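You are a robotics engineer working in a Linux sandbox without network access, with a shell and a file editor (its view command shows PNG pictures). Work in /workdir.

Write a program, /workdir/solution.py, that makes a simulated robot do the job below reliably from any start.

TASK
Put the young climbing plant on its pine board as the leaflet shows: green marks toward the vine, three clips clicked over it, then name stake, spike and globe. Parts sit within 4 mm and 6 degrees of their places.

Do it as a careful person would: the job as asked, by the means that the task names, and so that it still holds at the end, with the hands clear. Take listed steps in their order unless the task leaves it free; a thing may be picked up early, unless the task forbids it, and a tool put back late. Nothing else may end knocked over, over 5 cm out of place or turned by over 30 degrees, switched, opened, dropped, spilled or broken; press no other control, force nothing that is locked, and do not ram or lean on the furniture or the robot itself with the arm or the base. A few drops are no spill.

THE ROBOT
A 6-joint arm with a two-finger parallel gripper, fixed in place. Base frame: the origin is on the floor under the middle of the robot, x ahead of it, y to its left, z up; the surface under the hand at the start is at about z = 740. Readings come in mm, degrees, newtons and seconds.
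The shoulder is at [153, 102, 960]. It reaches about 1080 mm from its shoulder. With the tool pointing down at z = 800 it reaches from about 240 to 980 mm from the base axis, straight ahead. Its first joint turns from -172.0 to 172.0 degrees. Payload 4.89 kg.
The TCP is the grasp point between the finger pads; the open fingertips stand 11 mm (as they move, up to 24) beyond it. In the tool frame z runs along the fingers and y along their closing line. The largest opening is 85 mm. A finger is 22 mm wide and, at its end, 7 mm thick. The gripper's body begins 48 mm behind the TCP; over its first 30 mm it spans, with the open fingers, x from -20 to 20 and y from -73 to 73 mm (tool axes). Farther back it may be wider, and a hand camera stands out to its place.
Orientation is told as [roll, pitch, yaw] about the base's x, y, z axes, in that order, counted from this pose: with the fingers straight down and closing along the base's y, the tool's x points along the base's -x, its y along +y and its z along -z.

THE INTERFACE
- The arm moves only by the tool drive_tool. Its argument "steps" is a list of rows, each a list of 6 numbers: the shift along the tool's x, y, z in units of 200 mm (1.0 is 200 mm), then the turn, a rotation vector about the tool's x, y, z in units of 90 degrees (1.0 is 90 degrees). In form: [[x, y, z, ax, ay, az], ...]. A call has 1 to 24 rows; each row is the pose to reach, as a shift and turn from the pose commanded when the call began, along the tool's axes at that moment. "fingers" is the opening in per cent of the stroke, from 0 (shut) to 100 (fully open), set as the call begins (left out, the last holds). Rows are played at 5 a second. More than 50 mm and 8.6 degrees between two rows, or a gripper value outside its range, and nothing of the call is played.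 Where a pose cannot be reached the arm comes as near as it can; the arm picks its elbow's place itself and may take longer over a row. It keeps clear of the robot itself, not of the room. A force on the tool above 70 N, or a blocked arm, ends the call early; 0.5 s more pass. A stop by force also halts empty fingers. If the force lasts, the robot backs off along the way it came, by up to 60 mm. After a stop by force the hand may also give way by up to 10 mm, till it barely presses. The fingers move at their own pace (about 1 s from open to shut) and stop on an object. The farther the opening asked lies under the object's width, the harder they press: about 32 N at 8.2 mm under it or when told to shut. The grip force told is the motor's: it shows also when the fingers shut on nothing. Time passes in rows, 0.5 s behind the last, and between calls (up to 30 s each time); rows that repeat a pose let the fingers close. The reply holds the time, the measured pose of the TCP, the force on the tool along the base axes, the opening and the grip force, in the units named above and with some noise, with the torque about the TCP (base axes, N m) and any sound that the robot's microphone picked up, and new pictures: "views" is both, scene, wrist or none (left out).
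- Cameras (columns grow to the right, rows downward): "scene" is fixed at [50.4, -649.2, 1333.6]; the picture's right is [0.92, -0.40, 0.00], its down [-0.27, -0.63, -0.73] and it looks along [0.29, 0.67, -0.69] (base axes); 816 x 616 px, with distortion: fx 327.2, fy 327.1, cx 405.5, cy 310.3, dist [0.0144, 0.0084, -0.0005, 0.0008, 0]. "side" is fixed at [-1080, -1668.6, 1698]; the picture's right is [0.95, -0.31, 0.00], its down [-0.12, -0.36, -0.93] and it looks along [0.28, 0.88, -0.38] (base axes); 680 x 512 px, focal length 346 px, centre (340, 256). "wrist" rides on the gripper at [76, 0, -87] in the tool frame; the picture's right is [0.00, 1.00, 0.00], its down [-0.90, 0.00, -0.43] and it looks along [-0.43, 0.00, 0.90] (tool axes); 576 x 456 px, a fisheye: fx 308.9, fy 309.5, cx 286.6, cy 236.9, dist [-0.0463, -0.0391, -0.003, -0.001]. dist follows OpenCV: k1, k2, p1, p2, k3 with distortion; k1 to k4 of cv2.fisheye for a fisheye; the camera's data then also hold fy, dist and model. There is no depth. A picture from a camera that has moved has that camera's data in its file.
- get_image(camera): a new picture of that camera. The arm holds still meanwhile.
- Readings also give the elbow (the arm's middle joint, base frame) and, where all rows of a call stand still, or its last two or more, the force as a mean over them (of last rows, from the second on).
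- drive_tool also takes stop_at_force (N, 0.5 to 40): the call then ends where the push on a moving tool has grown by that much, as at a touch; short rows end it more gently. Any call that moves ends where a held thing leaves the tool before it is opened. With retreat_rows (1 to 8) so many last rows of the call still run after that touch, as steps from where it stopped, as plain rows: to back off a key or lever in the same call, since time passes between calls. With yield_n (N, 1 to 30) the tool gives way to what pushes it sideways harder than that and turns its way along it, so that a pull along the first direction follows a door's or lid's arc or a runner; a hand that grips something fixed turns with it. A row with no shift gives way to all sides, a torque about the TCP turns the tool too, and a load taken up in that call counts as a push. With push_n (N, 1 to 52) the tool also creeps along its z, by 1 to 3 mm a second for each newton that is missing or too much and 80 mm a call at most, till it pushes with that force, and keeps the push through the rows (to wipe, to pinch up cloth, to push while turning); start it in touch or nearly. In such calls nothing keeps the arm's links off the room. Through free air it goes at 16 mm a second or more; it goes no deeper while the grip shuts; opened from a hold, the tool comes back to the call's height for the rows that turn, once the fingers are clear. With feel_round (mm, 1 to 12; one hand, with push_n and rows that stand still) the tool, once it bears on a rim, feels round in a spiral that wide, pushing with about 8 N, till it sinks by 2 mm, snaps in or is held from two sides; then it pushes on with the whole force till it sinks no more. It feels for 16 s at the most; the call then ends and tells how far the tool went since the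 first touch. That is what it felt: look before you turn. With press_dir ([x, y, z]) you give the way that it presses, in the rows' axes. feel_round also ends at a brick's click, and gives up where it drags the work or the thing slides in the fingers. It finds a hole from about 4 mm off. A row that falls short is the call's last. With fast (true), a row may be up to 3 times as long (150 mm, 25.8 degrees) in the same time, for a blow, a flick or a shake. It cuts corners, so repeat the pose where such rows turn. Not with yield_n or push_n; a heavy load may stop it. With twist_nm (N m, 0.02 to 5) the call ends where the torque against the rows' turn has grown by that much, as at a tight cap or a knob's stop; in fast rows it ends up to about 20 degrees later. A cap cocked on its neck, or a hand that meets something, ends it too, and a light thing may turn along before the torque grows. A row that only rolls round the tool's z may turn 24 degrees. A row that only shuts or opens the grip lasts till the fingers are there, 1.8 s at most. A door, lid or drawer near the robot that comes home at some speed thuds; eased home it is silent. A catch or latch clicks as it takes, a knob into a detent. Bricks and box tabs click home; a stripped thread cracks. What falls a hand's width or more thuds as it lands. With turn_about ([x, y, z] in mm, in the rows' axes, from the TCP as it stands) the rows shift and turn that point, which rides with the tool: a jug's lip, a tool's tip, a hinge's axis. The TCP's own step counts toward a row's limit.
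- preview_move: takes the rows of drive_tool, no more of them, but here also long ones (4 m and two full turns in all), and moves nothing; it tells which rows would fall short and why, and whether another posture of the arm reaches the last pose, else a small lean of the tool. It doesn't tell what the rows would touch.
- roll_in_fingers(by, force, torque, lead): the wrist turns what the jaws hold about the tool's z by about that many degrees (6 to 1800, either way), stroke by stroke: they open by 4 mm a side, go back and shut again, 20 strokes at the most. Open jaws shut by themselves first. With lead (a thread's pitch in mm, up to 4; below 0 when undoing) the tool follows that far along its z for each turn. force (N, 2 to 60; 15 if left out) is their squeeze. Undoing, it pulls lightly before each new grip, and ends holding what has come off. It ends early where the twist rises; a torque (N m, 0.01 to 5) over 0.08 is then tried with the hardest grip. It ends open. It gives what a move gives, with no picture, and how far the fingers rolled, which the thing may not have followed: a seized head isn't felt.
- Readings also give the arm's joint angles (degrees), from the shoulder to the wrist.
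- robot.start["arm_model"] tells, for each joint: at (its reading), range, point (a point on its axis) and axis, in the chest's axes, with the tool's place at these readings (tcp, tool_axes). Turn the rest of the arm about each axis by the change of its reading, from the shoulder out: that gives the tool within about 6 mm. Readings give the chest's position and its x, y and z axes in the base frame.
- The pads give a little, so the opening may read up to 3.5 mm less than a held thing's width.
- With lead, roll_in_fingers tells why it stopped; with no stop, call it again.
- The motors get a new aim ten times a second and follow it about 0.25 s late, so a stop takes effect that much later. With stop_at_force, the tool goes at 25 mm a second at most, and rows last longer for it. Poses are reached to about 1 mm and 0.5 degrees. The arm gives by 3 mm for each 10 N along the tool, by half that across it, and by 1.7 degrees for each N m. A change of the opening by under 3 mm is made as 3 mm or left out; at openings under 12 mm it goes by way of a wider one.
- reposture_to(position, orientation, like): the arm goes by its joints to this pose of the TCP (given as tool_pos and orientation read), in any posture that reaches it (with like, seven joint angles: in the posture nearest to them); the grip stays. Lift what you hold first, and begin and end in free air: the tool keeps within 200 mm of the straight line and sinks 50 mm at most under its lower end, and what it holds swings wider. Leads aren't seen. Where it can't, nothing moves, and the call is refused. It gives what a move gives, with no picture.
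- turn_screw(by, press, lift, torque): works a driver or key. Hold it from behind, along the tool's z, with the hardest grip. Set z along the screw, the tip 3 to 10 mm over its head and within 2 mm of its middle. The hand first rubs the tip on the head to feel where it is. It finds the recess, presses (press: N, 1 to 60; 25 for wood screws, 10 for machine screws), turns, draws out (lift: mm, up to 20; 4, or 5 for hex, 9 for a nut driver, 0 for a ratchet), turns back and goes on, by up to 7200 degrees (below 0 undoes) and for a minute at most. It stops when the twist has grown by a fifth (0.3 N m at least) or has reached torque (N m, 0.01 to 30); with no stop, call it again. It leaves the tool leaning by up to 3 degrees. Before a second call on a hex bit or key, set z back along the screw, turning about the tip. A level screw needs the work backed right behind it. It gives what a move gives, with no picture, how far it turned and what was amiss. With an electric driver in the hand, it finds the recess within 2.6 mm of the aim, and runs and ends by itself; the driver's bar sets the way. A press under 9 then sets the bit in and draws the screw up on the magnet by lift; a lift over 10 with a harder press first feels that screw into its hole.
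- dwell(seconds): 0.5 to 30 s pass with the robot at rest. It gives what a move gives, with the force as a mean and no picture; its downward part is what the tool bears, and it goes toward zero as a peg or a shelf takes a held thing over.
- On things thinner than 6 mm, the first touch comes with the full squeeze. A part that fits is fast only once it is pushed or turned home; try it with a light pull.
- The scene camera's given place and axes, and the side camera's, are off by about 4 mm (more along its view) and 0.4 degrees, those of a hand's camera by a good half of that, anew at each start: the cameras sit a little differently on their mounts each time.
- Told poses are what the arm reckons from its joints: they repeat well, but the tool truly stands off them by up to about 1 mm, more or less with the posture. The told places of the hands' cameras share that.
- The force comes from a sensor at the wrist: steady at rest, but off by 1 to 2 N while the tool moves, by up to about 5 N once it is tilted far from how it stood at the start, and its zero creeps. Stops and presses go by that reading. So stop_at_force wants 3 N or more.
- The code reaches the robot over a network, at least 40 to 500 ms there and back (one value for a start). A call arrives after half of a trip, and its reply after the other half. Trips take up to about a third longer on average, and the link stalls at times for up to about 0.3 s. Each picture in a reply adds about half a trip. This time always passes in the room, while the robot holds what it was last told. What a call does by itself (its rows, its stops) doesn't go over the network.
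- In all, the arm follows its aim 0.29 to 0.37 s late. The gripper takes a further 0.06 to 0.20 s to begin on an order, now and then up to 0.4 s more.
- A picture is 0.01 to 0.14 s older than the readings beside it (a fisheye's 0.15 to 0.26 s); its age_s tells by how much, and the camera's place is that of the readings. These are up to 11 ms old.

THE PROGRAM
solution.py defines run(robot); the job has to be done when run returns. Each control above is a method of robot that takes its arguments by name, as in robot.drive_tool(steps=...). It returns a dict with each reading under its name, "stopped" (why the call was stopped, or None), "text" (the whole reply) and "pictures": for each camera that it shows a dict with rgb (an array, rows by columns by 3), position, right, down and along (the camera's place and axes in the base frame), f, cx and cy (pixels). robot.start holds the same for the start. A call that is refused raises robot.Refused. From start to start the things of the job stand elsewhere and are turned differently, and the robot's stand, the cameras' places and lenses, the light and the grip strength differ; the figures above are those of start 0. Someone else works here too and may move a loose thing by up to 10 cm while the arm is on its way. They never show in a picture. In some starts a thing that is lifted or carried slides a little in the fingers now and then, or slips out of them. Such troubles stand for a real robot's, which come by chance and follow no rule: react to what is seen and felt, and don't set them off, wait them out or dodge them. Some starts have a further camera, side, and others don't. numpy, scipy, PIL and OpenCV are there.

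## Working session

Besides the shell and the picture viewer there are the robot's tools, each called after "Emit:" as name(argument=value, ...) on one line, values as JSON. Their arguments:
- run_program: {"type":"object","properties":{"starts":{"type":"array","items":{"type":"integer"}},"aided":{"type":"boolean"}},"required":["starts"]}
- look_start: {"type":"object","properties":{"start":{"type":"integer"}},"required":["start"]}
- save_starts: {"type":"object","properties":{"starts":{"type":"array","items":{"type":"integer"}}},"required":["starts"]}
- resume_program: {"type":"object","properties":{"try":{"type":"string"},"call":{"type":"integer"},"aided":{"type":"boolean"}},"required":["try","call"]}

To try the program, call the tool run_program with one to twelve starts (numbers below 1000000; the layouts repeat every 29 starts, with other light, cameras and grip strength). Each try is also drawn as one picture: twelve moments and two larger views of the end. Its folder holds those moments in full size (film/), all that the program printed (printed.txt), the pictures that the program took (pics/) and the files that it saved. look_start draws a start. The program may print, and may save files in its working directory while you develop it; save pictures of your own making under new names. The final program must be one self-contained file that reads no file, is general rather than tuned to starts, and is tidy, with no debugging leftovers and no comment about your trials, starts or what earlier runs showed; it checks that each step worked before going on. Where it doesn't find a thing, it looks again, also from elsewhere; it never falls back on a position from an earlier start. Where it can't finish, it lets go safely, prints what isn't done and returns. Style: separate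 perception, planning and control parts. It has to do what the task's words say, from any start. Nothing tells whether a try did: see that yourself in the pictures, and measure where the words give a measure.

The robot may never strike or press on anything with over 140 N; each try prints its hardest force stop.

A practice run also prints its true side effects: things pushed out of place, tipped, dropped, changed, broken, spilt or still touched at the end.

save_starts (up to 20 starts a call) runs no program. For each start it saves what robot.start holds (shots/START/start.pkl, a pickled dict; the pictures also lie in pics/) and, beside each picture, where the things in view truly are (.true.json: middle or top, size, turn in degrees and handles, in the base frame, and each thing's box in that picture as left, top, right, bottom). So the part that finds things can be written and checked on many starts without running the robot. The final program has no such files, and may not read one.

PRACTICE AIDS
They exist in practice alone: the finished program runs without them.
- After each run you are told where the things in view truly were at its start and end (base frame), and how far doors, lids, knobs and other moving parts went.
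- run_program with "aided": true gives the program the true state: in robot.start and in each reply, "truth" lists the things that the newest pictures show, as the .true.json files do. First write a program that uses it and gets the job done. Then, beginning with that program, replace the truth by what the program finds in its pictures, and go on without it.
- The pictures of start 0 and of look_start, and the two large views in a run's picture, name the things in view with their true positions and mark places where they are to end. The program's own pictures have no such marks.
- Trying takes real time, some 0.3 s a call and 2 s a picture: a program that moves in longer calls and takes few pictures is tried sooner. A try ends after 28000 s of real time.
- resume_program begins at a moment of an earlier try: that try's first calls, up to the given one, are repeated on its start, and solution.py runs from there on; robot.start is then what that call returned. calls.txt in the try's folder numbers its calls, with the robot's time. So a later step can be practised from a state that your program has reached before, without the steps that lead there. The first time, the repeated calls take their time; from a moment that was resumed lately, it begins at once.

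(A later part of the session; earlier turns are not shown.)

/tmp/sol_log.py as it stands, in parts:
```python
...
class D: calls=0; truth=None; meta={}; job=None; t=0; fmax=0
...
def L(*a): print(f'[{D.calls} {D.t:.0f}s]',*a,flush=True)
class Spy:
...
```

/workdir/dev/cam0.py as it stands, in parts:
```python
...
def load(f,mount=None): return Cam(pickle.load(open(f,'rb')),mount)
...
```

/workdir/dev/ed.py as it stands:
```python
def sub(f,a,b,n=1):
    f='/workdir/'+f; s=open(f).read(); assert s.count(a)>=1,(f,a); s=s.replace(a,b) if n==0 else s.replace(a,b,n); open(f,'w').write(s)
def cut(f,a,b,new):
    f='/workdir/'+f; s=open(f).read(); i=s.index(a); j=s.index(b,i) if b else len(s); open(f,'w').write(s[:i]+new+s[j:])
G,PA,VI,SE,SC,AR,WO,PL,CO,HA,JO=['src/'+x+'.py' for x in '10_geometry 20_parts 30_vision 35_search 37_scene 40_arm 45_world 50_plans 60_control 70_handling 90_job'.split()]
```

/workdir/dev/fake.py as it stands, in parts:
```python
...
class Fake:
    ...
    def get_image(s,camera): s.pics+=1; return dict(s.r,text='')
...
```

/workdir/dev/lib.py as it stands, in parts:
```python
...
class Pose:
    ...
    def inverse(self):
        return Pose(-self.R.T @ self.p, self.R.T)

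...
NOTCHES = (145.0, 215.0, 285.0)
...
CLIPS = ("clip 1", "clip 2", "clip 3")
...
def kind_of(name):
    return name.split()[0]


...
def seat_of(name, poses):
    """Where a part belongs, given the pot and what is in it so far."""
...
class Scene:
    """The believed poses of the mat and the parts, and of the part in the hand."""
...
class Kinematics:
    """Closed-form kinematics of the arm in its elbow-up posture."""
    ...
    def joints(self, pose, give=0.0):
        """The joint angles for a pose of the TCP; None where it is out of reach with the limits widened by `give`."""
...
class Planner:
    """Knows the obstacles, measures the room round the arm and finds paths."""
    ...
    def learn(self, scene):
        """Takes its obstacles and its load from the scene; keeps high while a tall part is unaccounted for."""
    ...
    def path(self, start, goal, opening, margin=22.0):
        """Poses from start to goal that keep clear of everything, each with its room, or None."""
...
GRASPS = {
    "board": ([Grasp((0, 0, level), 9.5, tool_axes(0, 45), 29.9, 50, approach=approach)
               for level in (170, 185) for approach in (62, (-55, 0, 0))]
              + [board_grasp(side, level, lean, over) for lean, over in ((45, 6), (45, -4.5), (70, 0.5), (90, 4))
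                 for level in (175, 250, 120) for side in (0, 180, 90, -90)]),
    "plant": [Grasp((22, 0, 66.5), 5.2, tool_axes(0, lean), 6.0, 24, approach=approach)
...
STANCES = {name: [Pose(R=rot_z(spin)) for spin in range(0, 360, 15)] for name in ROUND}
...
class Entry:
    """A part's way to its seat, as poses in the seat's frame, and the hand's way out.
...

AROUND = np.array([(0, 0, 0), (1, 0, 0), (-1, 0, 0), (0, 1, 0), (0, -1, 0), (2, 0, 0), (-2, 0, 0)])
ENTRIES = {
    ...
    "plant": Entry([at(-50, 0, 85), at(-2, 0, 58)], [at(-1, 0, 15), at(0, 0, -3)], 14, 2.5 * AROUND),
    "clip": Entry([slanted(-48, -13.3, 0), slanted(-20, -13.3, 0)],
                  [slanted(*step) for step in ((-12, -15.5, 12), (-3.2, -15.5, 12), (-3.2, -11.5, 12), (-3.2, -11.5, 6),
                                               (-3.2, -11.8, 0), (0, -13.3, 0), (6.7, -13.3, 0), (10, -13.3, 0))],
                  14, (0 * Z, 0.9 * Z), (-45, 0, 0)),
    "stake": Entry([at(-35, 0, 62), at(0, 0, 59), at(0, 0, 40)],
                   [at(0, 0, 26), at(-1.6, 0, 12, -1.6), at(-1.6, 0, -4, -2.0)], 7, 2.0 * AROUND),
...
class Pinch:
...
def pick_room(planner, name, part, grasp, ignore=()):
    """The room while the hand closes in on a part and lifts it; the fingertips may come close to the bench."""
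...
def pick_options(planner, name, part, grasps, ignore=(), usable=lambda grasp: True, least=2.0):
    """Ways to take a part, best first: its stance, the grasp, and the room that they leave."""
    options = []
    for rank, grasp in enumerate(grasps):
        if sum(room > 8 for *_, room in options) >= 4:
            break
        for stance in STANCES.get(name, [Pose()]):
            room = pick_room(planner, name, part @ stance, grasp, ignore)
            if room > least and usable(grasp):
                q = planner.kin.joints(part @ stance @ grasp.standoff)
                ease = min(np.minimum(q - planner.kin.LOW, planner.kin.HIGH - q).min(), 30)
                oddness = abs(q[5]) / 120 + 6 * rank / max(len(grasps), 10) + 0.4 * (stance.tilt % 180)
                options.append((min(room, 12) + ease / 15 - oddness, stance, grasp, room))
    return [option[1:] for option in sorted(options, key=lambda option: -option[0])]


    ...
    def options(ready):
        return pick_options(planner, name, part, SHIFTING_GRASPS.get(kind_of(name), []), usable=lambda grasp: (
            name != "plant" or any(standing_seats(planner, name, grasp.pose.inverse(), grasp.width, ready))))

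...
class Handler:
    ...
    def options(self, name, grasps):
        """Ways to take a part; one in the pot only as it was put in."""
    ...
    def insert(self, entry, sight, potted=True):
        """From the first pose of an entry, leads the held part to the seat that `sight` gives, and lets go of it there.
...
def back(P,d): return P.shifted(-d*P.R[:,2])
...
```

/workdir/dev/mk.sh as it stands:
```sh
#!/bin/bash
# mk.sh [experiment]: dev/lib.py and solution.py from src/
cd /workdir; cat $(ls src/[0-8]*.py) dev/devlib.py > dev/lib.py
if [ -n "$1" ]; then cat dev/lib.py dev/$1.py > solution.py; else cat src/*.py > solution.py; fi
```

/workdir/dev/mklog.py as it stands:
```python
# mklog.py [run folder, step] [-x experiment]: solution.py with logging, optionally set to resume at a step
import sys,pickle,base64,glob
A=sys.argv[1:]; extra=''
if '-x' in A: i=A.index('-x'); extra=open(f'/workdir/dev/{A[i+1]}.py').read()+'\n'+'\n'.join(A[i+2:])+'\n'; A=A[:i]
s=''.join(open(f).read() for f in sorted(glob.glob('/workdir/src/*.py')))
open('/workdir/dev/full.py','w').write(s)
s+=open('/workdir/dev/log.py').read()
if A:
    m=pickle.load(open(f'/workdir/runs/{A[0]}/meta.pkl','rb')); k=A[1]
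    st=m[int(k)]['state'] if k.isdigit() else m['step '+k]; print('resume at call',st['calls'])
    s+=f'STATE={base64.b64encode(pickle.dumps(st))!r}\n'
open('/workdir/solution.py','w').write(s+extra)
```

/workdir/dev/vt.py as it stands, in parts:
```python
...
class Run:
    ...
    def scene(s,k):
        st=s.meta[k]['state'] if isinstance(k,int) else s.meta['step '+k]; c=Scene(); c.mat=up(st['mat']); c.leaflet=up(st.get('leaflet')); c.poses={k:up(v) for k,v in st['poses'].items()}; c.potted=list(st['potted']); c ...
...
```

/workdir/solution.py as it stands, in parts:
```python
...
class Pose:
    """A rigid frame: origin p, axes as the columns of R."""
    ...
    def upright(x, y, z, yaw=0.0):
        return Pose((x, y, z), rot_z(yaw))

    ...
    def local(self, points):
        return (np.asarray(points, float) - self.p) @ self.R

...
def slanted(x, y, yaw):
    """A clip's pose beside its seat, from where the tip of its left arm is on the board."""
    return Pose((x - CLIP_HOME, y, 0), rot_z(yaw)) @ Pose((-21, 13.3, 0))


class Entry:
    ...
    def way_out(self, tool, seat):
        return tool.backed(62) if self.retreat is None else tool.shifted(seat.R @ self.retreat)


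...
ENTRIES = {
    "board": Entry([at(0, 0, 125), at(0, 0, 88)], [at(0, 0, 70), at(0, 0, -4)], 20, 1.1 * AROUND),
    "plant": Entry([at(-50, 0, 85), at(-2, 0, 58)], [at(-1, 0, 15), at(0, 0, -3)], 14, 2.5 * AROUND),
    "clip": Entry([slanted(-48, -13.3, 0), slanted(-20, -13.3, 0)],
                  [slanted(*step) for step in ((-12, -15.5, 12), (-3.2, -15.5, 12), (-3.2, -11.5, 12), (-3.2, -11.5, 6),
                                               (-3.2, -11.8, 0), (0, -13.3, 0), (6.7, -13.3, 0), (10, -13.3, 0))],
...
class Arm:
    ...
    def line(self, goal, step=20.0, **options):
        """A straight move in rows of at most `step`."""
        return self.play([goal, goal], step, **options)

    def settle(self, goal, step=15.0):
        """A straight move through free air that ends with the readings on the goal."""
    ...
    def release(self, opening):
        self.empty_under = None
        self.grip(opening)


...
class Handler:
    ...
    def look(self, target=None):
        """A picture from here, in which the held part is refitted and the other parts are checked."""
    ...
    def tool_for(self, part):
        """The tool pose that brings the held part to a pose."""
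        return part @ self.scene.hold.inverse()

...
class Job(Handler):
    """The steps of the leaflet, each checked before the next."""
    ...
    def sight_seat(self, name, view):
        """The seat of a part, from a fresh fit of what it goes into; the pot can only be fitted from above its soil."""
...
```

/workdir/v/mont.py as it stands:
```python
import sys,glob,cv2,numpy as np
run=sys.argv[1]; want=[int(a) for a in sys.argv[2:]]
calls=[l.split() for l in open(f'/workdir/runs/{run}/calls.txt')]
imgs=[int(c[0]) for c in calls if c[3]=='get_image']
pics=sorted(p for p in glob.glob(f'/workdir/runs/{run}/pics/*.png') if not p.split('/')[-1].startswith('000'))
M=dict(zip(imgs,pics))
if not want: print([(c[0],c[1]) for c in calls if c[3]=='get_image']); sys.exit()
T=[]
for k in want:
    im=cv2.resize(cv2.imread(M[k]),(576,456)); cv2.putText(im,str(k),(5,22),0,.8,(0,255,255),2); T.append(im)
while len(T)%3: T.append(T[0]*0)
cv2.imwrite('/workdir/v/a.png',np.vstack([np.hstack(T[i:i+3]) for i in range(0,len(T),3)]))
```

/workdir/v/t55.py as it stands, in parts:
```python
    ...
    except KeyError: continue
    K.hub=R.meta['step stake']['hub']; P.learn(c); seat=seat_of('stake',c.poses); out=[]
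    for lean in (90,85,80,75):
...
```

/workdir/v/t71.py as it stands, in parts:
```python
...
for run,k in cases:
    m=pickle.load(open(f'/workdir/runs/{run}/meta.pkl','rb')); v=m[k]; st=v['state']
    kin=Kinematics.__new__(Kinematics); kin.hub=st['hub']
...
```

```bash
cd /workdir && cp solution.py v/solution_088.py && grep -n "^\[18[0-9] " runs/086_start149/printed.txt | cut -c1-170 | head -20; cat > dev/x1.py <<'E'
ORDER=['clip 2']
def _tr(s,tag):
    r=s.arm.robot.r.get_image(camera='wrist'); T=r['truth']; D.calls+=1
    B=[t for t in T if 'pine' in t['name']][0]; F=Pose.upright(*B['centre'],B['yaw']+90)
    L('TRUTH',tag,'board',B['centre'],B['tilt'],'pot',[(t['centre'],t['tilt']) for t in T if 'nursery' in t['name']],'clips',[(F.local(t['centre']).round(1).tolist(),t['tilt']) for t in T if 'clip' in t['name'] and t['centre'][2]>850],'tool',F.local(s.arm.pose.p),'F',F.R.T@s.arm.reply['force'])
def run(robot):
    s=Job(Spy(robot)); scene,arm=s.scene,s.arm; name=scene.held; entry=ENTRIES['clip']
    seat=s.sight_seat(name,s.look()); _tr(s,'before')
    arm.settle(s.tool_for(seat@entry.outside[-1]))
    for pose in entry.inside[:-2]: arm.line(s.tool_for(seat@pose),4,stop_at_force=4.5)
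    _tr(s,'x0')
    for x in XS:
        ok=arm.line(s.tool_for(seat@slanted(x,-13.3,0)),4,stop_at_force=4.5); _tr(s,f'x{x} {ok}')
        L('seen',s.sight_seat(name,s.look()).local((arm.pose@scene.hold).p))
    arm.release(arm.opening+14); _tr(s,'released'); arm.line(entry.way_out(arm.aim,seat),12); _tr(s,'out'); print(' '*1900)
E
python3 dev/mklog.py 086_start149 189 -x x1 "XS=(4,6.7,8.3,10,11.5,13,14.5)"
```

```text
136:[180 389s]  move line<pick<pick F [ 2.3  4.1 -0.2] w 26.1 g 0.1 p [708.0, -161.9, 774.9] 
137:[181 390s]  move grip<pick<pick F [ 2.2  4.2 -0.3] w 12.0 g 28.0 p [708.0, -161.9, 774.9] 
138:[183 393s] weigh clip 2 0/0 e[-0.3 -0.4 -1. ] y-0.8 t90/90 d [ 0.   0.  -0.4  0.   0.   0. ] pick<pick
139:[184 397s]  move travel<seat<fit_clip F [4.  2.6 1.9] w 12.0 g 27.5 p [769.7, -46.7, 1016.0] 
140:[185 397s] weigh clip 2 0/0 e[ 0.5 -0.4 -0.8] y-0.2 t88/89 d [ 0.   0.  -1.   0.   0.9  0. ] insert<seat
141:[185 397s] track pot ok 0.88/192 e[0.1 1.  0.6] y0.5 t0/0 sight_seat<insert
142:[185 397s] track board ok 0.78/60 e[-0.3  1.4 -0.7] y0.5 t90/90 sight_seat<insert
143:[189 401s] weigh clip 2 0/0 e[ 0.3 -0.2 -1.1] y-0.6 t89/91 d [ 0.   0.  -1.   0.   0.9  0. ] insert<seat
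144:[189 401s] track pot ok 0.88/207 e[-0.2  1.5  0.5] y0.4 t0/0 sight_seat<insert
145:[189 401s] track board ok 0.69/56 e[-0.1 -0.  -0.3] y0.4 t89/90 sight_seat<insert
resume at call 189
```

Emit:
resume_program(try="086_start149", call=189, aided=true)

```text
start 149: the program ran to its end; ended at 430 s after 37 calls; force stops 0; side effects: none; picture: runs/089_start149/film.png
truly, at the start (base frame, mm): filled nursery pot middle [750.0, 17.0, 811.0], turned 151.0 degrees; notched pine board middle [469.0, 30.0, 767.0], turned 47.0 degrees; young climbing plant middle [540.0, 166.0, 918.0], turned -43.0 degrees; white name stake middle [893.0, -336.0, 797.0], turned -43.0 degrees; clay watering spike middle [558.0, -117.0, 788.0], turned 123.0 degrees; blue watering globe middle [977.0, -239.0, 797.0], turned 144.0 degrees; green vine clip middle [954.0, -84.0, 756.0], turned -118.0 degrees; green vine clip middle [802.0, -313.0, 756.0], turned 47.0 degrees; green vine clip middle [847.0, -379.0, 756.0], turned 159.0 degrees; staking kit board middle [698.0, -32.0, 761.0], turned -43.0 degrees
truly, at the end (base frame, mm): filled nursery pot middle [749.0, 17.0, 811.0], turned 16.0 degrees; notched pine board middle [741.0, 45.0, 979.0], turned 16.0 degrees; young climbing plant middle [751.0, 10.0, 980.0], turned 18.0 degrees; white name stake middle [893.0, -337.0, 797.0], turned -43.0 degrees; clay watering spike middle [558.0, -117.0, 788.0], turned 123.0 degrees; blue watering globe middle [977.0, -239.0, 797.0], turned 144.0 degrees; green vine clip middle [744.0, 33.0, 924.0], turned 16.0 degrees; green vine clip middle [745.0, 32.0, 994.0], turned 16.0 degrees; green vine clip middle [847.0, -379.0, 756.0], turned 159.0 degrees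; staking kit board middle [698.0, -32.0, 761.0], turned -43.0 degrees; staking leaflet middle [1034.0, 167.0, 873.0], turned -44.0 degrees
-0.3] y0.4 t0/0 sight_seat
[222 426s] track board ok 0.83/53 e[ 0.7 -0.5 -0.1] y0.4 t89/88 sight_seat
[222 426s] seen [-1.   0.1  0.1]
[223 428s]  move grip<release F [4.2 2.8 2.3] w 26.1 g 0.0 p [752.3, 8.9, 1013.1] 
[224 428s] TRUTH released board [740.0, 47.0, 979.0] 90 pot [([749.0, 17.0, 811.0], 0)] clips [([-13.6, -0.3, -55.0], 90), ([-14.6, 0.0, 15.0], 90)] tool [-40.   -1.3  34.1] F [ 1.5 -4.8  2.3]
[226 430s] TRUTH out board [741.0, 45.0, 979.0] 90 pot [([749.0, 17.0, 811.0], 0)] clips [([-12.4, 0.4, -55.0], 90), ([-13.6, -0.3, 15.0], 90)] tool [-82.5  -0.5  34. ] F [ 2.5 -4.5  2.4]
```

```bash
cd /workdir && grep -E "TRUTH|seen" runs/089_start149/printed.txt | cut -c1-260
```

```text
[191 0s] TRUTH before board [741.0, 45.0, 979.0] 90 pot [([749.0, 17.0, 811.0], 0)] clips [([-12.4, 0.4, -55.0], 90), ([-38.6, -0.4, 15.0], 91)] tool [-69.3  -0.5  33.6] F [ 1.5 -4.7  2. ]
[201 414s] TRUTH x0 board [741.0, 45.0, 979.0] 90 pot [([749.0, 17.0, 811.0], 0)] clips [([-12.4, 0.4, -55.0], 90), ([-20.9, -0.3, 16.0], 92)] tool [-51.8  -0.6  33.6] F [ 1.6 -4.6  2.6]
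[203 416s] TRUTH x4 True board [741.0, 45.0, 979.0] 90 pot [([749.0, 17.0, 811.0], 0)] clips [([-12.4, 0.4, -55.0], 90), ([-17.7, -0.1, 16.0], 92)] tool [-47.9  -0.5  33.5] F [ 1.8 -4.7  2.2]
[204 416s] seen [-4.4 -0.6  0.1]
[206 418s] TRUTH x6.7 True board [740.0, 46.0, 979.0] 90 pot [([749.0, 17.0, 811.0], 0)] clips [([-12.6, -0.5, -55.0], 90), ([-15.8, -0.7, 15.0], 92)] tool [-46.6  -0.8  33.8] F [ 1.7 -4.9  2.1]
[207 418s] seen [-2.9  0.   0.1]
[209 419s] TRUTH x8.3 True board [740.0, 47.0, 979.0] 90 pot [([749.0, 17.0, 811.0], 0)] clips [([-13.6, -0.3, -55.0], 90), ([-14.6, 0.0, 15.0], 92)] tool [-45.5  -0.6  33.7] F [ 1.8 -5.1  2. ]
[210 419s] seen [-1.6 -0.  -0.1]
[212 421s] TRUTH x10 True board [740.0, 48.0, 979.0] 89 pot [([749.0, 17.0, 811.0], 0)] clips [([-13.6, -0.3, -55.0], 89), ([-14.8, -0.9, 15.0], 92)] tool [-45.8  -0.9  33.7] F [ 1.6 -4.7  2.1]
[213 421s] seen [-1.6 -0.1 -0.2]
[215 422s] TRUTH x11.5 True board [740.0, 49.0, 979.0] 89 pot [([749.0, 17.0, 811.0], 0)] clips [([-13.6, -0.3, -55.0], 89), ([-14.6, 0.0, 15.0], 92)] tool [-45.2  -0.2  33.7] F [ 1.6 -4.7  2. ]
[216 422s] seen [-1.7 -0.2 -0.2]
[218 424s] TRUTH x13 True board [740.0, 50.0, 979.0] 89 pot [([749.0, 17.0, 812.0], 0)] clips [([-14.6, 0.0, -55.0], 89), ([-14.6, 0.0, 16.0], 91)] tool [-44.7   0.   34.3] F [-0.6 -4.2  1.6]
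[219 424s] seen [-1.2  0.  -0.1]
[221 426s] TRUTH x14.5 True board [739.0, 51.0, 979.0] 88 pot [([749.0, 18.0, 812.0], 0)] clips [([-14.6, 0.0, -54.0], 88), ([-14.6, 0.0, 16.0], 91)] tool [-45.   -0.6  34.4] F [-0.8 -5.   2. ]
[222 426s] seen [-1.   0.1  0.1]
[224 428s] TRUTH released board [740.0, 47.0, 979.0] 90 pot [([749.0, 17.0, 811.0], 0)] clips [([-13.6, -0.3, -55.0], 90), ([-14.6, 0.0, 15.0], 90)] tool [-40.   -1.3  34.1] F [ 1.5 -4.8  2.3]
[226 430s] TRUTH out board [741.0, 45.0, 979.0] 90 pot [([749.0, 17.0, 811.0], 0)] clips [([-12.4, 0.4, -55.0], 90), ([-13.6, -0.3, 15.0], 90)] tool [-82.5  -0.5  34. ] F [ 2.5 -4.5  2.4]
```

```bash
cd /workdir && cat > dev/x1.py <<'E'
def _tr(s,tag):
    r=s.arm.robot.r.get_image(camera='wrist'); T=r['truth']; D.calls+=1
    B=[t for t in T if 'pine' in t['name']][0]; F=Pose.upright(*B['centre'],B['yaw']+90)
    L('TRUTH',tag,'board',B['centre'],B['tilt'],'pot',[(t['centre'],t['tilt']) for t in T if 'nursery' in t['name']],'clips',[(F.local(t['centre']).round(1).tolist(),t['tilt']) for t in T if 'clip' in t['name'] and t['centre'][2]>850],'tool',F.local(s.arm.pose.p),'F',F.R.T@s.arm.reply['force'])
def run(robot):
    s=Job(Spy(robot)); scene,arm=s.scene,s.arm; name=scene.held; entry=ENTRIES['clip']
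    m=pickle.load(open('/workdir/runs/086_start149/meta.pkl','rb')) if 0 else None
    seat=s.sight_seat(name,s.look())
    arm.settle(s.tool_for(seat@entry.outside[-1]))
    for pose in entry.inside[:-2]: arm.line(s.tool_for(seat@pose),4,stop_at_force=4.5)
    for x in XS:
        ok=arm.line(s.tool_for(seat@slanted(x,-13.3,0)),4,stop_at_force=4.5)
    _tr(s,f'x{x} {ok}')
    arm.release(arm.opening+14); _tr(s,'released'); arm.line(entry.way_out(arm.aim,seat),12); _tr(s,'out'); print(' '*1900)
E
python3 dev/mklog.py 086_start149 189 -x x1 "XS=(6.7,10)"
```

```text
resume at call 189
```

Emit:
resume_program(try="086_start149", call=189, aided=true)

```text
start 149: the program ran to its end; ended at 421 s after 17 calls; force stops 0; side effects: none; picture: runs/090_start149/film.png
truly, at the start (base frame, mm): filled nursery pot middle [750.0, 17.0, 811.0], turned 151.0 degrees; notched pine board middle [469.0, 30.0, 767.0], turned 47.0 degrees; young climbing plant middle [540.0, 166.0, 918.0], turned -43.0 degrees; white name stake middle [893.0, -336.0, 797.0], turned -43.0 degrees; clay watering spike middle [558.0, -117.0, 788.0], turned 123.0 degrees; blue watering globe middle [977.0, -239.0, 797.0], turned 144.0 degrees; green vine clip middle [954.0, -84.0, 756.0], turned -118.0 degrees; green vine clip middle [802.0, -313.0, 756.0], turned 47.0 degrees; green vine clip middle [847.0, -379.0, 756.0], turned 159.0 degrees; staking kit board middle [698.0, -32.0, 761.0], turned -43.0 degrees
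truly, at the end (base frame, mm): filled nursery pot middle [749.0, 17.0, 811.0], turned 16.0 degrees; notched pine board middle [741.0, 45.0, 979.0], turned 16.0 degrees; young climbing plant middle [751.0, 10.0, 980.0], turned 18.0 degrees; white name stake middle [893.0, -337.0, 797.0], turned -43.0 degrees; clay watering spike middle [558.0, -118.0, 788.0], turned 123.0 degrees; blue watering globe middle [977.0, -239.0, 797.0], turned 144.0 degrees; green vine clip middle [744.0, 33.0, 924.0], turned 16.0 degrees; green vine clip middle [745.0, 31.0, 994.0], turned 16.0 degrees; green vine clip middle [847.0, -379.0, 756.0], turned 159.0 degrees; staking kit board middle [698.0, -32.0, 761.0], turned -43.0 degrees; staking leaflet middle [1034.0, 167.0, 873.0], turned -44.0 degrees
pot [([749.0, 17.0, 811.0], 0)] clips [([-13.6, -0.3, -55.0], 89), ([-14.6, 0.0, 16.0], 92)] tool [-45.2  -0.1  33.7] F [ 1.7 -4.5  2.4]
[203 419s]  move grip<release F [4.1 2.8 2.5] w 26.1 g 0.0 p [752.5, 4.5, 1012.7] 
[204 419s] TRUTH released board [741.0, 45.0, 979.0] 90 pot [([749.0, 17.0, 811.0], 0)] clips [([-12.4, 0.4, -55.0], 90), ([-14.6, 0.0, 15.0], 90)] tool [-42.1   0.1  33.7] F [ 1.6 -4.7  2.5]
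[206 421s] TRUTH out board [741.0, 45.0, 979.0] 90 pot [([749.0, 17.0, 811.0], 0)] clips [([-12.4, 0.4, -55.0], 90), ([-14.6, 0.0, 15.0], 90)] tool [-86.9   0.   32.8] F [ 2.4 -4.3  2.3]
```

```bash
cd /workdir && grep -E "TRUTH|seen|move" runs/090_start149/printed.txt | cut -c1-260; python3 v/mont.py 086_start149 189 199 202; ls runs/086_start149/film | head -3
```

```text
[191 403s]  move line<settle F [4.2 3.2 2.1] w 12.0 g 28.3 p [761.6, -24.7, 1012.7] 
[194 407s]  move line F [3.4 2.4 2.7] w 12.0 g 27.6 p [772.0, -14.4, 1012.2] 
[195 409s]  move line F [3.5 2.4 2.4] w 12.0 g 27.7 p [769.7, -6.2, 1013.0] 
[196 410s]  move line F [3.1 2.6 2.6] w 12.0 g 27.5 p [766.1, -7.3, 1012.9] 
[197 412s]  move line F [4.  3.2 2.5] w 12.0 g 27.1 p [759.9, -8.0, 1012.9] 
[198 414s]  move line F [4.5 3.2 2.3] w 12.0 g 27.5 p [755.5, -8.1, 1012.4] 
[199 415s]  move line F [4.  3.2 2.4] w 12.0 g 28.3 p [755.1, -5.1, 1012.5] 
[200 416s]  move line F [3.9 2.9 2. ] w 12.0 g 28.1 p [753.7, 1.7, 1012.5] 
[201 418s]  move line F [3.9 2.9 2.4] w 12.0 g 28.1 p [752.5, 4.6, 1012.7] 
[202 418s] TRUTH x10 True board [740.0, 48.0, 979.0] 89 pot [([749.0, 17.0, 811.0], 0)] clips [([-13.6, -0.3, -55.0], 89), ([-14.6, 0.0, 16.0], 92)] tool [-45.2  -0.1  33.7] F [ 1.7 -4.5  2.4]
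[203 419s]  move grip<release F [4.1 2.8 2.5] w 26.1 g 0.0 p [752.5, 4.5, 1012.7] 
[204 419s] TRUTH released board [741.0, 45.0, 979.0] 90 pot [([749.0, 17.0, 811.0], 0)] clips [([-12.4, 0.4, -55.0], 90), ([-14.6, 0.0, 15.0], 90)] tool [-42.1   0.1  33.7] F [ 1.6 -4.7  2.5]
[206 421s] TRUTH out board [741.0, 45.0, 979.0] 90 pot [([749.0, 17.0, 811.0], 0)] clips [([-12.4, 0.4, -55.0], 90), ([-14.6, 0.0, 15.0], 90)] tool [-86.9   0.   32.8] F [ 2.4 -4.3  2.3]
00_0s.png
01_64s.png
02_93s.png
```

```bash
cd /workdir && python3 dev/mklog.py 086_start149 189 -x x1 "XS=(6.5,)"
```

```text
resume at call 189
```

Emit:
resume_program(try="086_start149", call=189, aided=true)

```text
start 149: the program ran to its end; ended at 420 s after 16 calls; force stops 0; side effects: none; picture: runs/091_start149/film.png
truly, at the start (base frame, mm): filled nursery pot middle [750.0, 17.0, 811.0], turned 151.0 degrees; notched pine board middle [469.0, 30.0, 767.0], turned 47.0 degrees; young climbing plant middle [540.0, 166.0, 918.0], turned -43.0 degrees; white name stake middle [893.0, -336.0, 797.0], turned -43.0 degrees; clay watering spike middle [558.0, -117.0, 788.0], turned 123.0 degrees; blue watering globe middle [977.0, -239.0, 797.0], turned 144.0 degrees; green vine clip middle [954.0, -84.0, 756.0], turned -118.0 degrees; green vine clip middle [802.0, -313.0, 756.0], turned 47.0 degrees; green vine clip middle [847.0, -379.0, 756.0], turned 159.0 degrees; staking kit board middle [698.0, -32.0, 761.0], turned -43.0 degrees
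truly, at the end (base frame, mm): filled nursery pot middle [749.0, 17.0, 811.0], turned 16.0 degrees; notched pine board middle [741.0, 45.0, 979.0], turned 16.0 degrees; young climbing plant middle [751.0, 10.0, 980.0], turned 18.0 degrees; white name stake middle [893.0, -337.0, 797.0], turned -43.0 degrees; clay watering spike middle [558.0, -118.0, 788.0], turned 123.0 degrees; blue watering globe middle [977.0, -239.0, 797.0], turned 144.0 degrees; green vine clip middle [745.0, 33.0, 924.0], turned 16.0 degrees; green vine clip middle [808.0, 6.0, 872.0], turned 128.0 degrees; green vine clip middle [847.0, -379.0, 756.0], turned 159.0 degrees; staking kit board middle [698.0, -32.0, 761.0], turned -43.0 degrees; staking leaflet middle [1034.0, 167.0, 873.0], turned -44.0 degrees
0, 17.0, 811.0], 0)] clips [([-12.4, 0.4, -55.0], 90), ([-15.5, 0.3, 16.0], 92)] tool [-46.6   0.   33.7] F [ 1.6 -4.3  2.3]
[202 418s]  move grip<release F [3.7 3.  2.3] w 26.1 g 0.1 p [753.8, 0.9, 1012.6] 
[203 418s] TRUTH released board [741.0, 45.0, 979.0] 90 pot [([749.0, 17.0, 811.0], 0)] clips [([-12.6, -0.5, -55.0], 90), ([-56.0, -53.7, -107.0], 113)] tool [-45.9  -0.1  33.6] F [ 1.9 -4.4  2.3]
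[205 420s] TRUTH out board [741.0, 45.0, 979.0] 90 pot [([749.0, 17.0, 811.0], 0)] clips [([-12.6, -0.5, -55.0], 90), ([-56.0, -53.7, -107.0], 113)] tool [-90.6  -0.6  33.2] F [ 2.  -4.6  2.3]
```

```bash
cd /workdir; cat > v/t74.py <<'E'
import sys,glob,pickle,re
sys.path.insert(0,'/workdir/dev')
from lib import *
up=lambda x: None if x is None else Pose(*x)
rows=[]
for f in sorted(glob.glob('/workdir/runs/'+sys.argv[1]+'*/meta.pkl')):
    try: m=pickle.load(open(f,'rb'))
    except Exception: continue
    ks=sorted(k for k in m if isinstance(k,int))
    for a,b in zip(ks,ks[1:]):
        v=m[a]
        if not v['where'].startswith('is_home') or not m[b]['where'].startswith('sits'): continue
        name=v['state']['held']; P={k:up(x) for k,x in m[b]['state']['poses'].items()}
        rows.append((seat_of(name,P).local(P[name].p),f.split('/')[-2],name))
np.set_printoptions(precision=1,suppress=True,linewidth=200)
for c in CLIPS: print(c,np.percentile([r[0][0] for r in rows if r[2]==c],[0,2,10,50,90,100]))
for r in sorted(rows,key=lambda r:r[0][0])[:25]: print(*r)
print([r for r in rows if (r[1],r[2]) in (('052_start1','clip 2'),('086_start149','clip 2'))])
E
python3 v/t74.py '0[5-8]'; grep -n "ENTRIES" src/*.py
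```

```text
clip 1 [-5.6 -4.3 -3.7 -2.4 -1.5 -0.5]
clip 2 [-4.2 -3.7 -2.9 -1.8 -0.7  0.8]
clip 3 [-4.2 -3.8 -2.9 -1.8 -0.9  0. ]
[-5.6  0.7 -0.7] 085_start140 clip 1
[-4.4  0.5 -0.4] 086_start154 clip 1
[-4.3  0.6  0.1] 052_start3 clip 1
[-4.2  0.2 -0.3] 078_start118 clip 2
[-4.2  0.3  0.1] 083_start133 clip 3
[-4.1  0.6 -0.6] 057_start25 clip 1
[-4.   0.2  0.3] 083_start135 clip 1
[-4.   0.5 -0.5] 083_start126 clip 3
[-3.9  0.2 -0.3] 083_start125 clip 1
[-3.9  0.4 -0.6] 053_start15 clip 1
[-3.9  0.5  0.2] 063_start111 clip 1
[-3.8  0.3 -0. ] 085_start142 clip 2
[-3.8  0.7 -0.3] 085_start138 clip 1
[-3.8  0.5 -0.2] 085_start138 clip 3
[-3.7  0.3 -0.9] 087_start167 clip 1
[-3.7  0.3 -0.5] 063_start111 clip 3
[-3.7  0.4 -0.3] 083_start125 clip 2
[-3.7 -0.4 -0.5] 086_start152 clip 1
[-3.6  0.5 -0.1] 054_start23 clip 3
[-3.6  0.5 -0.8] 086_start155 clip 2
[-3.5  0.9 -0.4] 078_start123 clip 1
[-3.4  0.2  0.2] 086_start149 clip 2
[-3.4  0.1 -0.7] 083_start133 clip 1
[-3.4  0.4 -0.1] 083_start130 clip 1
[-3.4 -0.  -0.4] 063_start104 clip 1
[(array([ 0.8,  0.6, -0.2]), '052_start1', 'clip 2'), (array([-3.4,  0.2,  0.2]), '086_start149', 'clip 2'), (array([-0.8, -0. , -0.5]), '086_start149', 'clip 2')]
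src/50_plans.py:167:ENTRIES = {
src/50_plans.py:223:    entry = ENTRIES[kind_of(name)]
src/90_job.py:92:        scene, entry = self.scene, ENTRIES[kind_of(name)]
src/90_job.py:222:            arm.grip(GRASPS[kind_of(name)][0].width + ENTRIES[kind_of(name)].slack)
```

```bash
cd /workdir/dev && cat > /tmp/e.py <<'E'
from ed import *
sub(PL,'''AROUND = np.array(''','''def clip_entry(notch):
    """A clip goes in aslant, is pushed till the board has leaned through its play in the slot, and is eased back."""
    steps = ((-12, -15.5, 12), (-3.2, -15.5, 12), (-3.2, -11.5, 12), (-3.2, -11.5, 6), (-3.2, -11.8, 0),
             (0, -13.3, 0), (9.6 + 0.02 * notch, -13.3, 0), (10, -13.3, 0))
    return Entry([slanted(-48, -13.3, 0), slanted(-20, -13.3, 0)], [slanted(*step) for step in steps],
                 14, (0 * Z, 0.9 * Z), (-45, 0, 0))


AROUND = np.array(''')
sub(PL,'''    "clip": Entry([slanted(-48, -13.3, 0), slanted(-20, -13.3, 0)],
                  [slanted(*step) for step in ((-12, -15.5, 12), (-3.2, -15.5, 12), (-3.2, -11.5, 12), (-3.2, -11.5, 6),
                                               (-3.2, -11.8, 0), (0, -13.3, 0), (6.7, -13.3, 0), (10, -13.3, 0))],
                  14, (0 * Z, 0.9 * Z), (-45, 0, 0)),
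''','''    **{name: clip_entry(notch) for name, notch in zip(CLIPS, NOTCHES)},
''')
sub(PL,"entry = ENTRIES[kind_of(name)]","entry = ENTRIES[name]")
sub(JO,"self.scene, ENTRIES[kind_of(name)]","self.scene, ENTRIES[name]")
sub(JO,"ENTRIES[kind_of(name)].slack","ENTRIES[name].slack")
E
PYTHONPATH=. python3 /tmp/e.py; cd /workdir; grep -n "ENTRIES" dev/log.py; grep -h "PICK stake" runs/08[3-7]*/printed.txt | cut -d' ' -f3- | sort | uniq -c | sort -rn | head -30; cat v/t60.py | head -30
```

```text
     10 PICK stake 1 tilt 0 room 45
      9 PICK stake 1 tilt 0 room 46
      9 PICK stake 0 tilt 0 room 45
      4 PICK stake 1 tilt 0 room 44
      2 PICK stake 9 tilt 0 room 60
      2 PICK stake 1 tilt 0 room 47
      2 PICK stake 0 tilt 0 room 44
      1 PICK stake s28 tilt 0 room 14
      1 PICK stake s12 tilt 0 room 22
      1 PICK stake 9 tilt 0 room 57
      1 PICK stake 9 tilt 0 room 28
      1 PICK stake 6 tilt 6 room 45
      1 PICK stake 6 tilt 6 room 44
      1 PICK stake 4 tilt 6 room 11
      1 PICK stake 4 tilt 6 room 10
      1 PICK stake 1 tilt 0 room 26
      1 PICK stake 1 tilt 0 room 25
      1 PICK stake 1 tilt 0 room 13
      1 PICK stake 1 tilt 0 room 10
      1 PICK stake 0 tilt 0 room 35
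      1 PICK stake 0 tilt 0 room 20
      1 PICK stake 0 tilt 0 room 18
import sys,glob,pickle,re,numpy as np
W=lambda a:(a+180)%360-180
for r in sys.argv[1:]:
  for d in sorted(glob.glob(f'/workdir/runs/{r}_start*')):
    try: m=pickle.load(open(d+'/meta.pkl','rb'))
    except Exception as e: continue
    last={}
    for k in sorted(k for k in m if isinstance(k,int)):
        for t in m[k]['truth'] or []:
            last[t['name']]=t
    g=lambda s:[t for n,t in last.items() if s in n][0]
    pot,b,p,s=g('nursery'),g('pine'),g('climbing'),g('name')
    txt=open(d+'/printed.txt').read()
    est=re.findall(r'SITS plant (\w+) \[(.*?)\]',txt)
    wp=[l for l in txt.splitlines() if 'weigh plant' in l]
    print(d[-12:],'board',W(b['yaw']-pot['yaw']),b['tilt'],'plant',W(p['yaw']-pot['yaw']),p['tilt'],'stake',W(s['yaw']-pot['yaw']),s['tilt'],est,[re.search(r'y(\S+) t(\S+)',l).group(0) for l in wp if re.search(r'y(\S+) t(\S+)',l)][-3:])
```

```bash
cd /workdir && bash dev/mk.sh && python3 v/t60.py 063 078 083 085 086 087 | awk '{for(i=1;i<=NF;i++) if($i=="stake") if ($(i+1)>10||$(i+1)<-10) print $1,$(i+1)}'; ls shots/0/pics; python3 -c "
import json,glob
d=json.load(open(glob.glob('/workdir/shots/0/pics/*scene*.true.json')[0]))
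print(json.dumps(d)[:2500])"; python3 v/mont.py 088_start1012 | tr -d "'" | cut -c1-1500
```

```text
063_start100 -180.0
078_start113 -51.0
078_start119 -63.0
085_start142 -179.0
087_start142 -180.0
000_scene.json
000_scene.png
000_scene.true.json
000_side.json
000_side.png
000_side.true.json
000_wrist.json
000_wrist.png
000_wrist.true.json
{"time_s": 0.0, "things": [{"name": "filled nursery pot", "centre": [581.0, -280.0, 811.0], "size": [154.0, 154.0, 125.0], "yaw": -91.0, "tilt": 0, "foot_top_z": [749.0, 874.0], "box": [518, 268, 601, 347]}, {"name": "notched pine board", "centre": [431.0, -66.0, 767.0], "size": [30.0, 400.0, 12.0], "yaw": -1.0, "tilt": 0, "foot_top_z": [761.0, 773.0], "box": [414, 247, 491, 341]}, {"name": "young climbing plant", "centre": [580.0, -30.0, 918.0], "size": [256.0, 68.0, 338.0], "yaw": -91.0, "tilt": 0, "foot_top_z": [749.0, 1087.0], "box": [473, 141, 543, 273]}, {"name": "white name stake", "centre": [435.0, -627.0, 797.0], "size": [46.0, 2.0, 88.0], "yaw": -91.0, "tilt": 3, "foot_top_z": [753.0, 841.0], "box": [624, 464, 666, 505]}, {"name": "clay watering spike", "centre": [668.0, -480.0, 788.0], "size": [30.0, 29.0, 78.0], "yaw": 149.0, "tilt": 0, "foot_top_z": [749.0, 827.0], "box": [641, 351, 674, 382]}, {"name": "blue watering globe", "centre": [529.0, -553.0, 797.0], "size": [48.0, 48.0, 96.0], "yaw": -31.0, "tilt": 0, "foot_top_z": [749.0, 845.0], "box": [621, 402, 664, 441]}, {"name": "green vine clip", "centre": [478.0, -397.0, 756.0], "size": [33.0, 14.0, 42.0], "yaw": -158.0, "tilt": 90, "foot_top_z": [749.0, 763.0], "box": [532, 369, 558, 390]}, {"name": "green vine clip", "centre": [482.0, -483.0, 756.0], "size": [33.0, 14.0, 42.0], "yaw": -44.0, "tilt": 90, "foot_top_z": [749.0, 763.0], "box": [566, 399, 587, 424]}, {"name":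 "green vine clip", "centre": [366.0, -449.0, 754.0], "size": [33.0, 14.0, 42.0], "yaw": -92.0, "tilt": 112, "foot_top_z": [740.0, 769.0], "box": [503, 405, 531, 429]}, {"name": "staking kit board", "centre": [536.0, -279.0, 761.0], "size": [840.0, 320.0, 43.0], "yaw": -91.0, "tilt": 0, "foot_top_z": [740.0, 783.0], "box": [402, 233, 785, 585]}, {"name": "staking leaflet", "centre": [905.0, -414.0, 873.0], "size": [420.0, 193.0, 265.0], "yaw": -104.0, "tilt": 0, "foot_top_z": [740.0, 1005.0], "box": [600, 181, 835, 416]}]}
[(3, 4.2), (5, 13.9), (7, 16.1), (9, 18.2), (11, 20.4), (13, 46.2), (15, 49.9), (18, 61.6), (26, 85.0), (28, 88.1), (31, 97.1), (39, 114.6), (41, 117.8), (43, 122.5), (46, 127.0), (51, 135.1), (54, 142.7), (63, 163.6), (66, 170.7), (73, 181.1), (75, 188.8), (79, 192.9), (87, 207.3), (89, 211.4), (92, 217.1), (99, 228.0), (102, 241.2), (106, 246.0), (114, 259.3), (116, 266.0), (119, 273.5), (126, 284.0), (128, 289.8), (132, 293.8), (144, 309.5), (147, 313.7), (150, 328.0), (162, 367.7), (165, 375.3), (172, 385.8), (174, 389.1), (178, 393.1), (190, 409.1), (193, 414.0), (198, 443.2), (209, 473.4), (212, 481.5), (219, 492.5), (221, 497.1), (229, 510.6), (232, 517.3), (239, 527.6), (241, 532.6), (245, 536.8), (257, 552.4), (260, 556.6), (263, 569.8), (274, 594.7), (276, 599.8), (281, 617.4), (288, 628.0), (291, 639.1), (298, 646.8), (307, 659.8), (309, 662.9), (311, 667.9), (314, 676.4), (321, 687.0), (323, 693.5), (328, 699.0), (336, 710.9), (338, 715.0), (341, 722.6), (348, 732.7), (350, 738.5), (357, 746.3), (366, 760.2)]
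```

```bash
cd /workdir && cat > v/t75.py <<'E'
import sys,glob,pickle
sys.path.insert(0,'/workdir/dev')
from lib import *
up=lambda x: None if x is None else Pose(*x)
for run in sys.argv[1:]:
    m=pickle.load(open(f'/workdir/runs/{run}/meta.pkl','rb')); st=m['step stake']
    kin=Kinematics.__new__(Kinematics); kin.hub=st['hub']
    c=Scene(); c.mat=up(st['mat']); c.leaflet=up(st['leaflet']); c.poses={k:up(v) for k,v in st['poses'].items()}; c.potted=st['potted']
    pl=Planner(kin); pl.learn(c)
    P=c.poses['stake']; L=c.mat.inverse()@P; print(run,P.p.round(),'in mat',L.p.round(),round(L.yaw),round(L.tilt))
    for k,g in enumerate(GRASPS['stake'][:9]):
        print('  ',k,[round(max(pick_room(pl,'stake',P@s,g),-99)) for s in STANCES['stake']],[None if (q:=kin.joints(P@s@g.standoff,60)) is None else q.round().tolist() for s in STANCES['stake'][::3]])
    print([(GRASPS['stake'].index(g),round(s.yaw),round(r)) for s,g,r in pick_options(pl,'stake',P,GRASPS['stake'])])
E
python3 v/t75.py 087_start142 063_start100; grep -h "stake" runs/087_start142/printed.txt | cut -c1-150 | head -20;  grep -h "stake" runs/063_start100/printed.txt | cut -c1-150 | head -20
```

```text
087_start142 [ 455. -518.  753.] in mat [ -91. -348.    4.] -3 2
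   0 [46, 45, 44, 10, 16, 6] [[-91.0, 28.0, 119.0, 146.0, 33.0, -90.0], [-48.0, 59.0, 43.0, 61.0, 126.0, 146.0]]
   1 [44, 46, 43, 19, 24, 16] [[-87.0, 25.0, 116.0, 144.0, 43.0, -85.0], [-50.0, 51.0, 55.0, 75.0, 121.0, 139.0]]
   2 [35, 33, 33, 0, 6, -99] [[-94.0, 33.0, 120.0, 145.0, 23.0, -98.0], [-47.0, 70.0, 28.0, 44.0, 129.0, 154.0]]
   3 [38, 41, 36, 10, 14, 4] [[-91.0, 30.0, 110.0, 125.0, 34.0, -108.0], [-46.0, 54.0, 56.0, 72.0, 131.0, 138.0]]
   4 [37, 40, 36, 17, 22, 12] [[-87.0, 27.0, 109.0, 128.0, 43.0, -99.0], [-49.0, 47.0, 64.0, 85.0, 125.0, 130.0]]
   5 [35, 36, 30, 1, 6, -99] [[-93.0, 34.0, 109.0, 116.0, 26.0, -119.0], [-45.0, 61.0, 46.0, 58.0, 136.0, 148.0]]
   6 [46, 45, 44, 14, 19, 9] [[-91.0, 29.0, 126.0, 168.0, 34.0, -72.0], [-51.0, 66.0, 29.0, 49.0, 120.0, 153.0]]
   7 [47, 46, 45, 24, 29, 20] [[-87.0, 24.0, 122.0, 159.0, 45.0, -69.0], [-52.0, 56.0, 46.0, 66.0, 116.0, 146.0]]
   8 [35, 31, 36, -99, 8, -99] [[-94.0, 36.0, 127.0, 178.0, 24.0, -72.0], [-49.0, 83.0, 0.0, 26.0, 123.0, 159.0]]
[(0, 0, 46), (0, 180, 10), (0, 0, 45), (0, 0, 44), (0, 180, 16), (0, 180, 6)]
063_start100 [ 908. -443.  753.] in mat [ -92. -346.    4.] 0 4
   0 [-99, -99, -99, -99, -99, -99] [[-52.0, 85.0, 0.0, 73.0, 35.0, -101.0], None]
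   1 [-99, -99, -99, -99, -99, -99] [None, None]
   2 [-99, -99, -99, -99, -99, -99] [[-54.0, 88.0, 0.0, 67.0, 26.0, -108.0], None]
   3 [-99, -99, -99, -99, -99, -99] [None, None]
   4 [-99, -99, -99, -99, -99, -99] [None, None]
   5 [-99, -99, -99, -99, -99, -99] [None, None]
   6 [-99, -99, 6, -99, -99, -99] [[-52.0, 68.0, 38.0, 108.0, 35.0, -83.0], None]
   7 [-99, -99, -99, -99, -99, -99] [[-50.0, 69.0, 31.0, 102.0, 45.0, -81.0], None]
   8 [-99, -99, 5, -99, -99, -99] [[-54.0, 70.0, 42.0, 112.0, 25.0, -85.0], None]
[(6, 0, 6), (8, 0, 5)]
[11 23s] find stake ok 0.95/20 e[ 1.  -2.1  0.1] y-3.0 t2/3 find_bench
[302 675s] ===== stake cpu 150
[305 687s] track stake ok 0.9/150 e[-1.   0.1  0.2] y0.1 t6/7 look_closely<locate
[307 692s] track stake ok 0.93/148 e[-0.6 -0.4  0.1] y-0.8 t7/7 look_closely<locate
[307 692s] PICK stake 0 tilt 0 room 20
[312 708s] track stake ok 0.76/147 e[-0.5 -0.2 -0.1] y-0.4 t6/7 pick<pick
[319 719s] weigh stake 0.9/219 e[-0.4  0.3  0.1] y-0.7 t6/7 d [-0.2 -0.1  0.   0.1 -0.1  0.2] pick<pick
[322 730s] weigh stake 0.76/220 e[ 0.6  0.5 -0.4] y0.4 t0/1 d [ 0.6 -0.1 -1.9  0.2 -0.4  0.3] insert<seat
[329 738s] weigh stake 0.79/225 e[1.3 0.3 0. ] y0.7 t1/1 d [ 1.  -0.3 -7.  -0.  -0.6  0.4] insert<seat
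[338 750s] track stake ok 0.94/109 e[-0.2 -1.1  0.3] y-0.7 t5/4 sits<seat
[340 753s] track stake NO 0.54/111 e[-1.1 -0.6 -0. ] y-0.9 t5/4 sits<seat
[342 758s] track stake ok 0.77/99 e[ 0.1 -0.6 -0.2] y-2.0 t3/4 sits<seat
[342 758s] SITS stake True [1.5 3.8]
[11 20s] find stake ok 0.99/51 e[-3.9 -1.8 -0.4] y0.1 t4/3 find_bench
[268 638s] ===== stake cpu 90
[271 648s] track stake ok 0.85/144 e[-1.3 -1.3 -1.5] y2.1 t5/6 look_closely<locate
[273 652s] track stake ok 1.0/147 e[-0.9 -1.5 -1.1] y1.7 t6/6 look_closely<locate
[273 652s] PICK stake s28 tilt 0 room 14
[276 663s] track stake ok 0.93/99 e[-0.6 -1.3 -1.6] y0.2 t5/6 pick<pick
[283 676s] weigh stake 0.86/108 e[-1.1  0.  -1.7] y0.2 t5/5 d [ 0.  0.  0.  0. -0. -0.] pick<pick
[285 681s] weigh stake 1.0/109 e[-1.5  0.1 -0.7] y-24.3 t59/59 d [ 0.  0.  0.  0.  0. -0.] put_down<set_aside
[293 697s] track stake ok 0.98/156 e[-0.9 -0.2  2. ] y2.1 t94/90 look_closely<locate
[295 703s] track stake ok 0.87/170 e[-0.7 -0.7 -0.3] y68.7 t90/90 look_closely<locate
[295 703s] PICK stake 9 tilt 0 room 50
[298 711s] track stake ok 0.98/172 e[-0.5 -0.5 -0.2] y44.4 t90/90 pick<pick
[305 724s] weigh stake 0.93/229 e[-0.3 -1.3 -1.2] y14.5 t92/90 d [-0.1 -0.3  0.2 -0.2  1.9  0.1] pick<pick
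[307 731s] weigh stake 0.79/229 e[-0.3 -0.1 -0.3] y-0.2 t42/40 d [-0.1 -0.3  0.2 -0.2  1.9  0.1] look_at<look_closely
[309 734s] weigh stake 0.88/227 e[ 0.4 -0.7 -0.7] y-0.7 t41/40 d [-0.  -0.2 -0.7  0.   1.1 -0.1] look_at<look_closely
[311 741s] weigh stake 0.63/229 e[0.2 0.1 0.9] y-0.9 t1/1 d [-0.1 -0.3  0.2 -0.1  2.  -0.5] insert<seat
[318 752s] weigh stake 0.73/227 e[ 0.2 -0.   1.1] y-1.2 t0/2 d [-0.1 -0.3  0.2 -0.1  2.  -0.5] insert<seat
[327 767s] track stake ok 0.78/92 e[-0.2 -0.8 -0.9] y1.5 t3/6 sits<seat
[327 767s] SITS stake True [0.6 3. ]
```

```bash
cd /workdir/dev && cat > /tmp/e.py <<'E'
from ed import *
sub(PL,'''                oddness = abs(q[5]) / 120 + 6 * rank / max(len(grasps), 10) + 0.4 * (stance.tilt % 180)
                options.append((min(room, 12) + ease / 15 - oddness, stance, grasp, room))
''','''                oddness = abs(q[5]) / 120 + 6 * rank / max(len(grasps), 10) + 0.4 * (stance.tilt % 180)
                reversal = 6 * (name == "stake" and stance.R[0, 0] < 0)
                options.append((min(room, 12) + ease / 15 - oddness - reversal, stance, grasp, room))
''')
E
PYTHONPATH=. python3 /tmp/e.py; cd /workdir; bash dev/mk.sh; python3 v/t75.py 087_start142 | tail -1; python3 dev/mklog.py
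```

```text
[(0, 0, 46), (0, 0, 45), (0, 0, 44), (0, 180, 10), (0, 180, 16), (0, 180, 6)]
```

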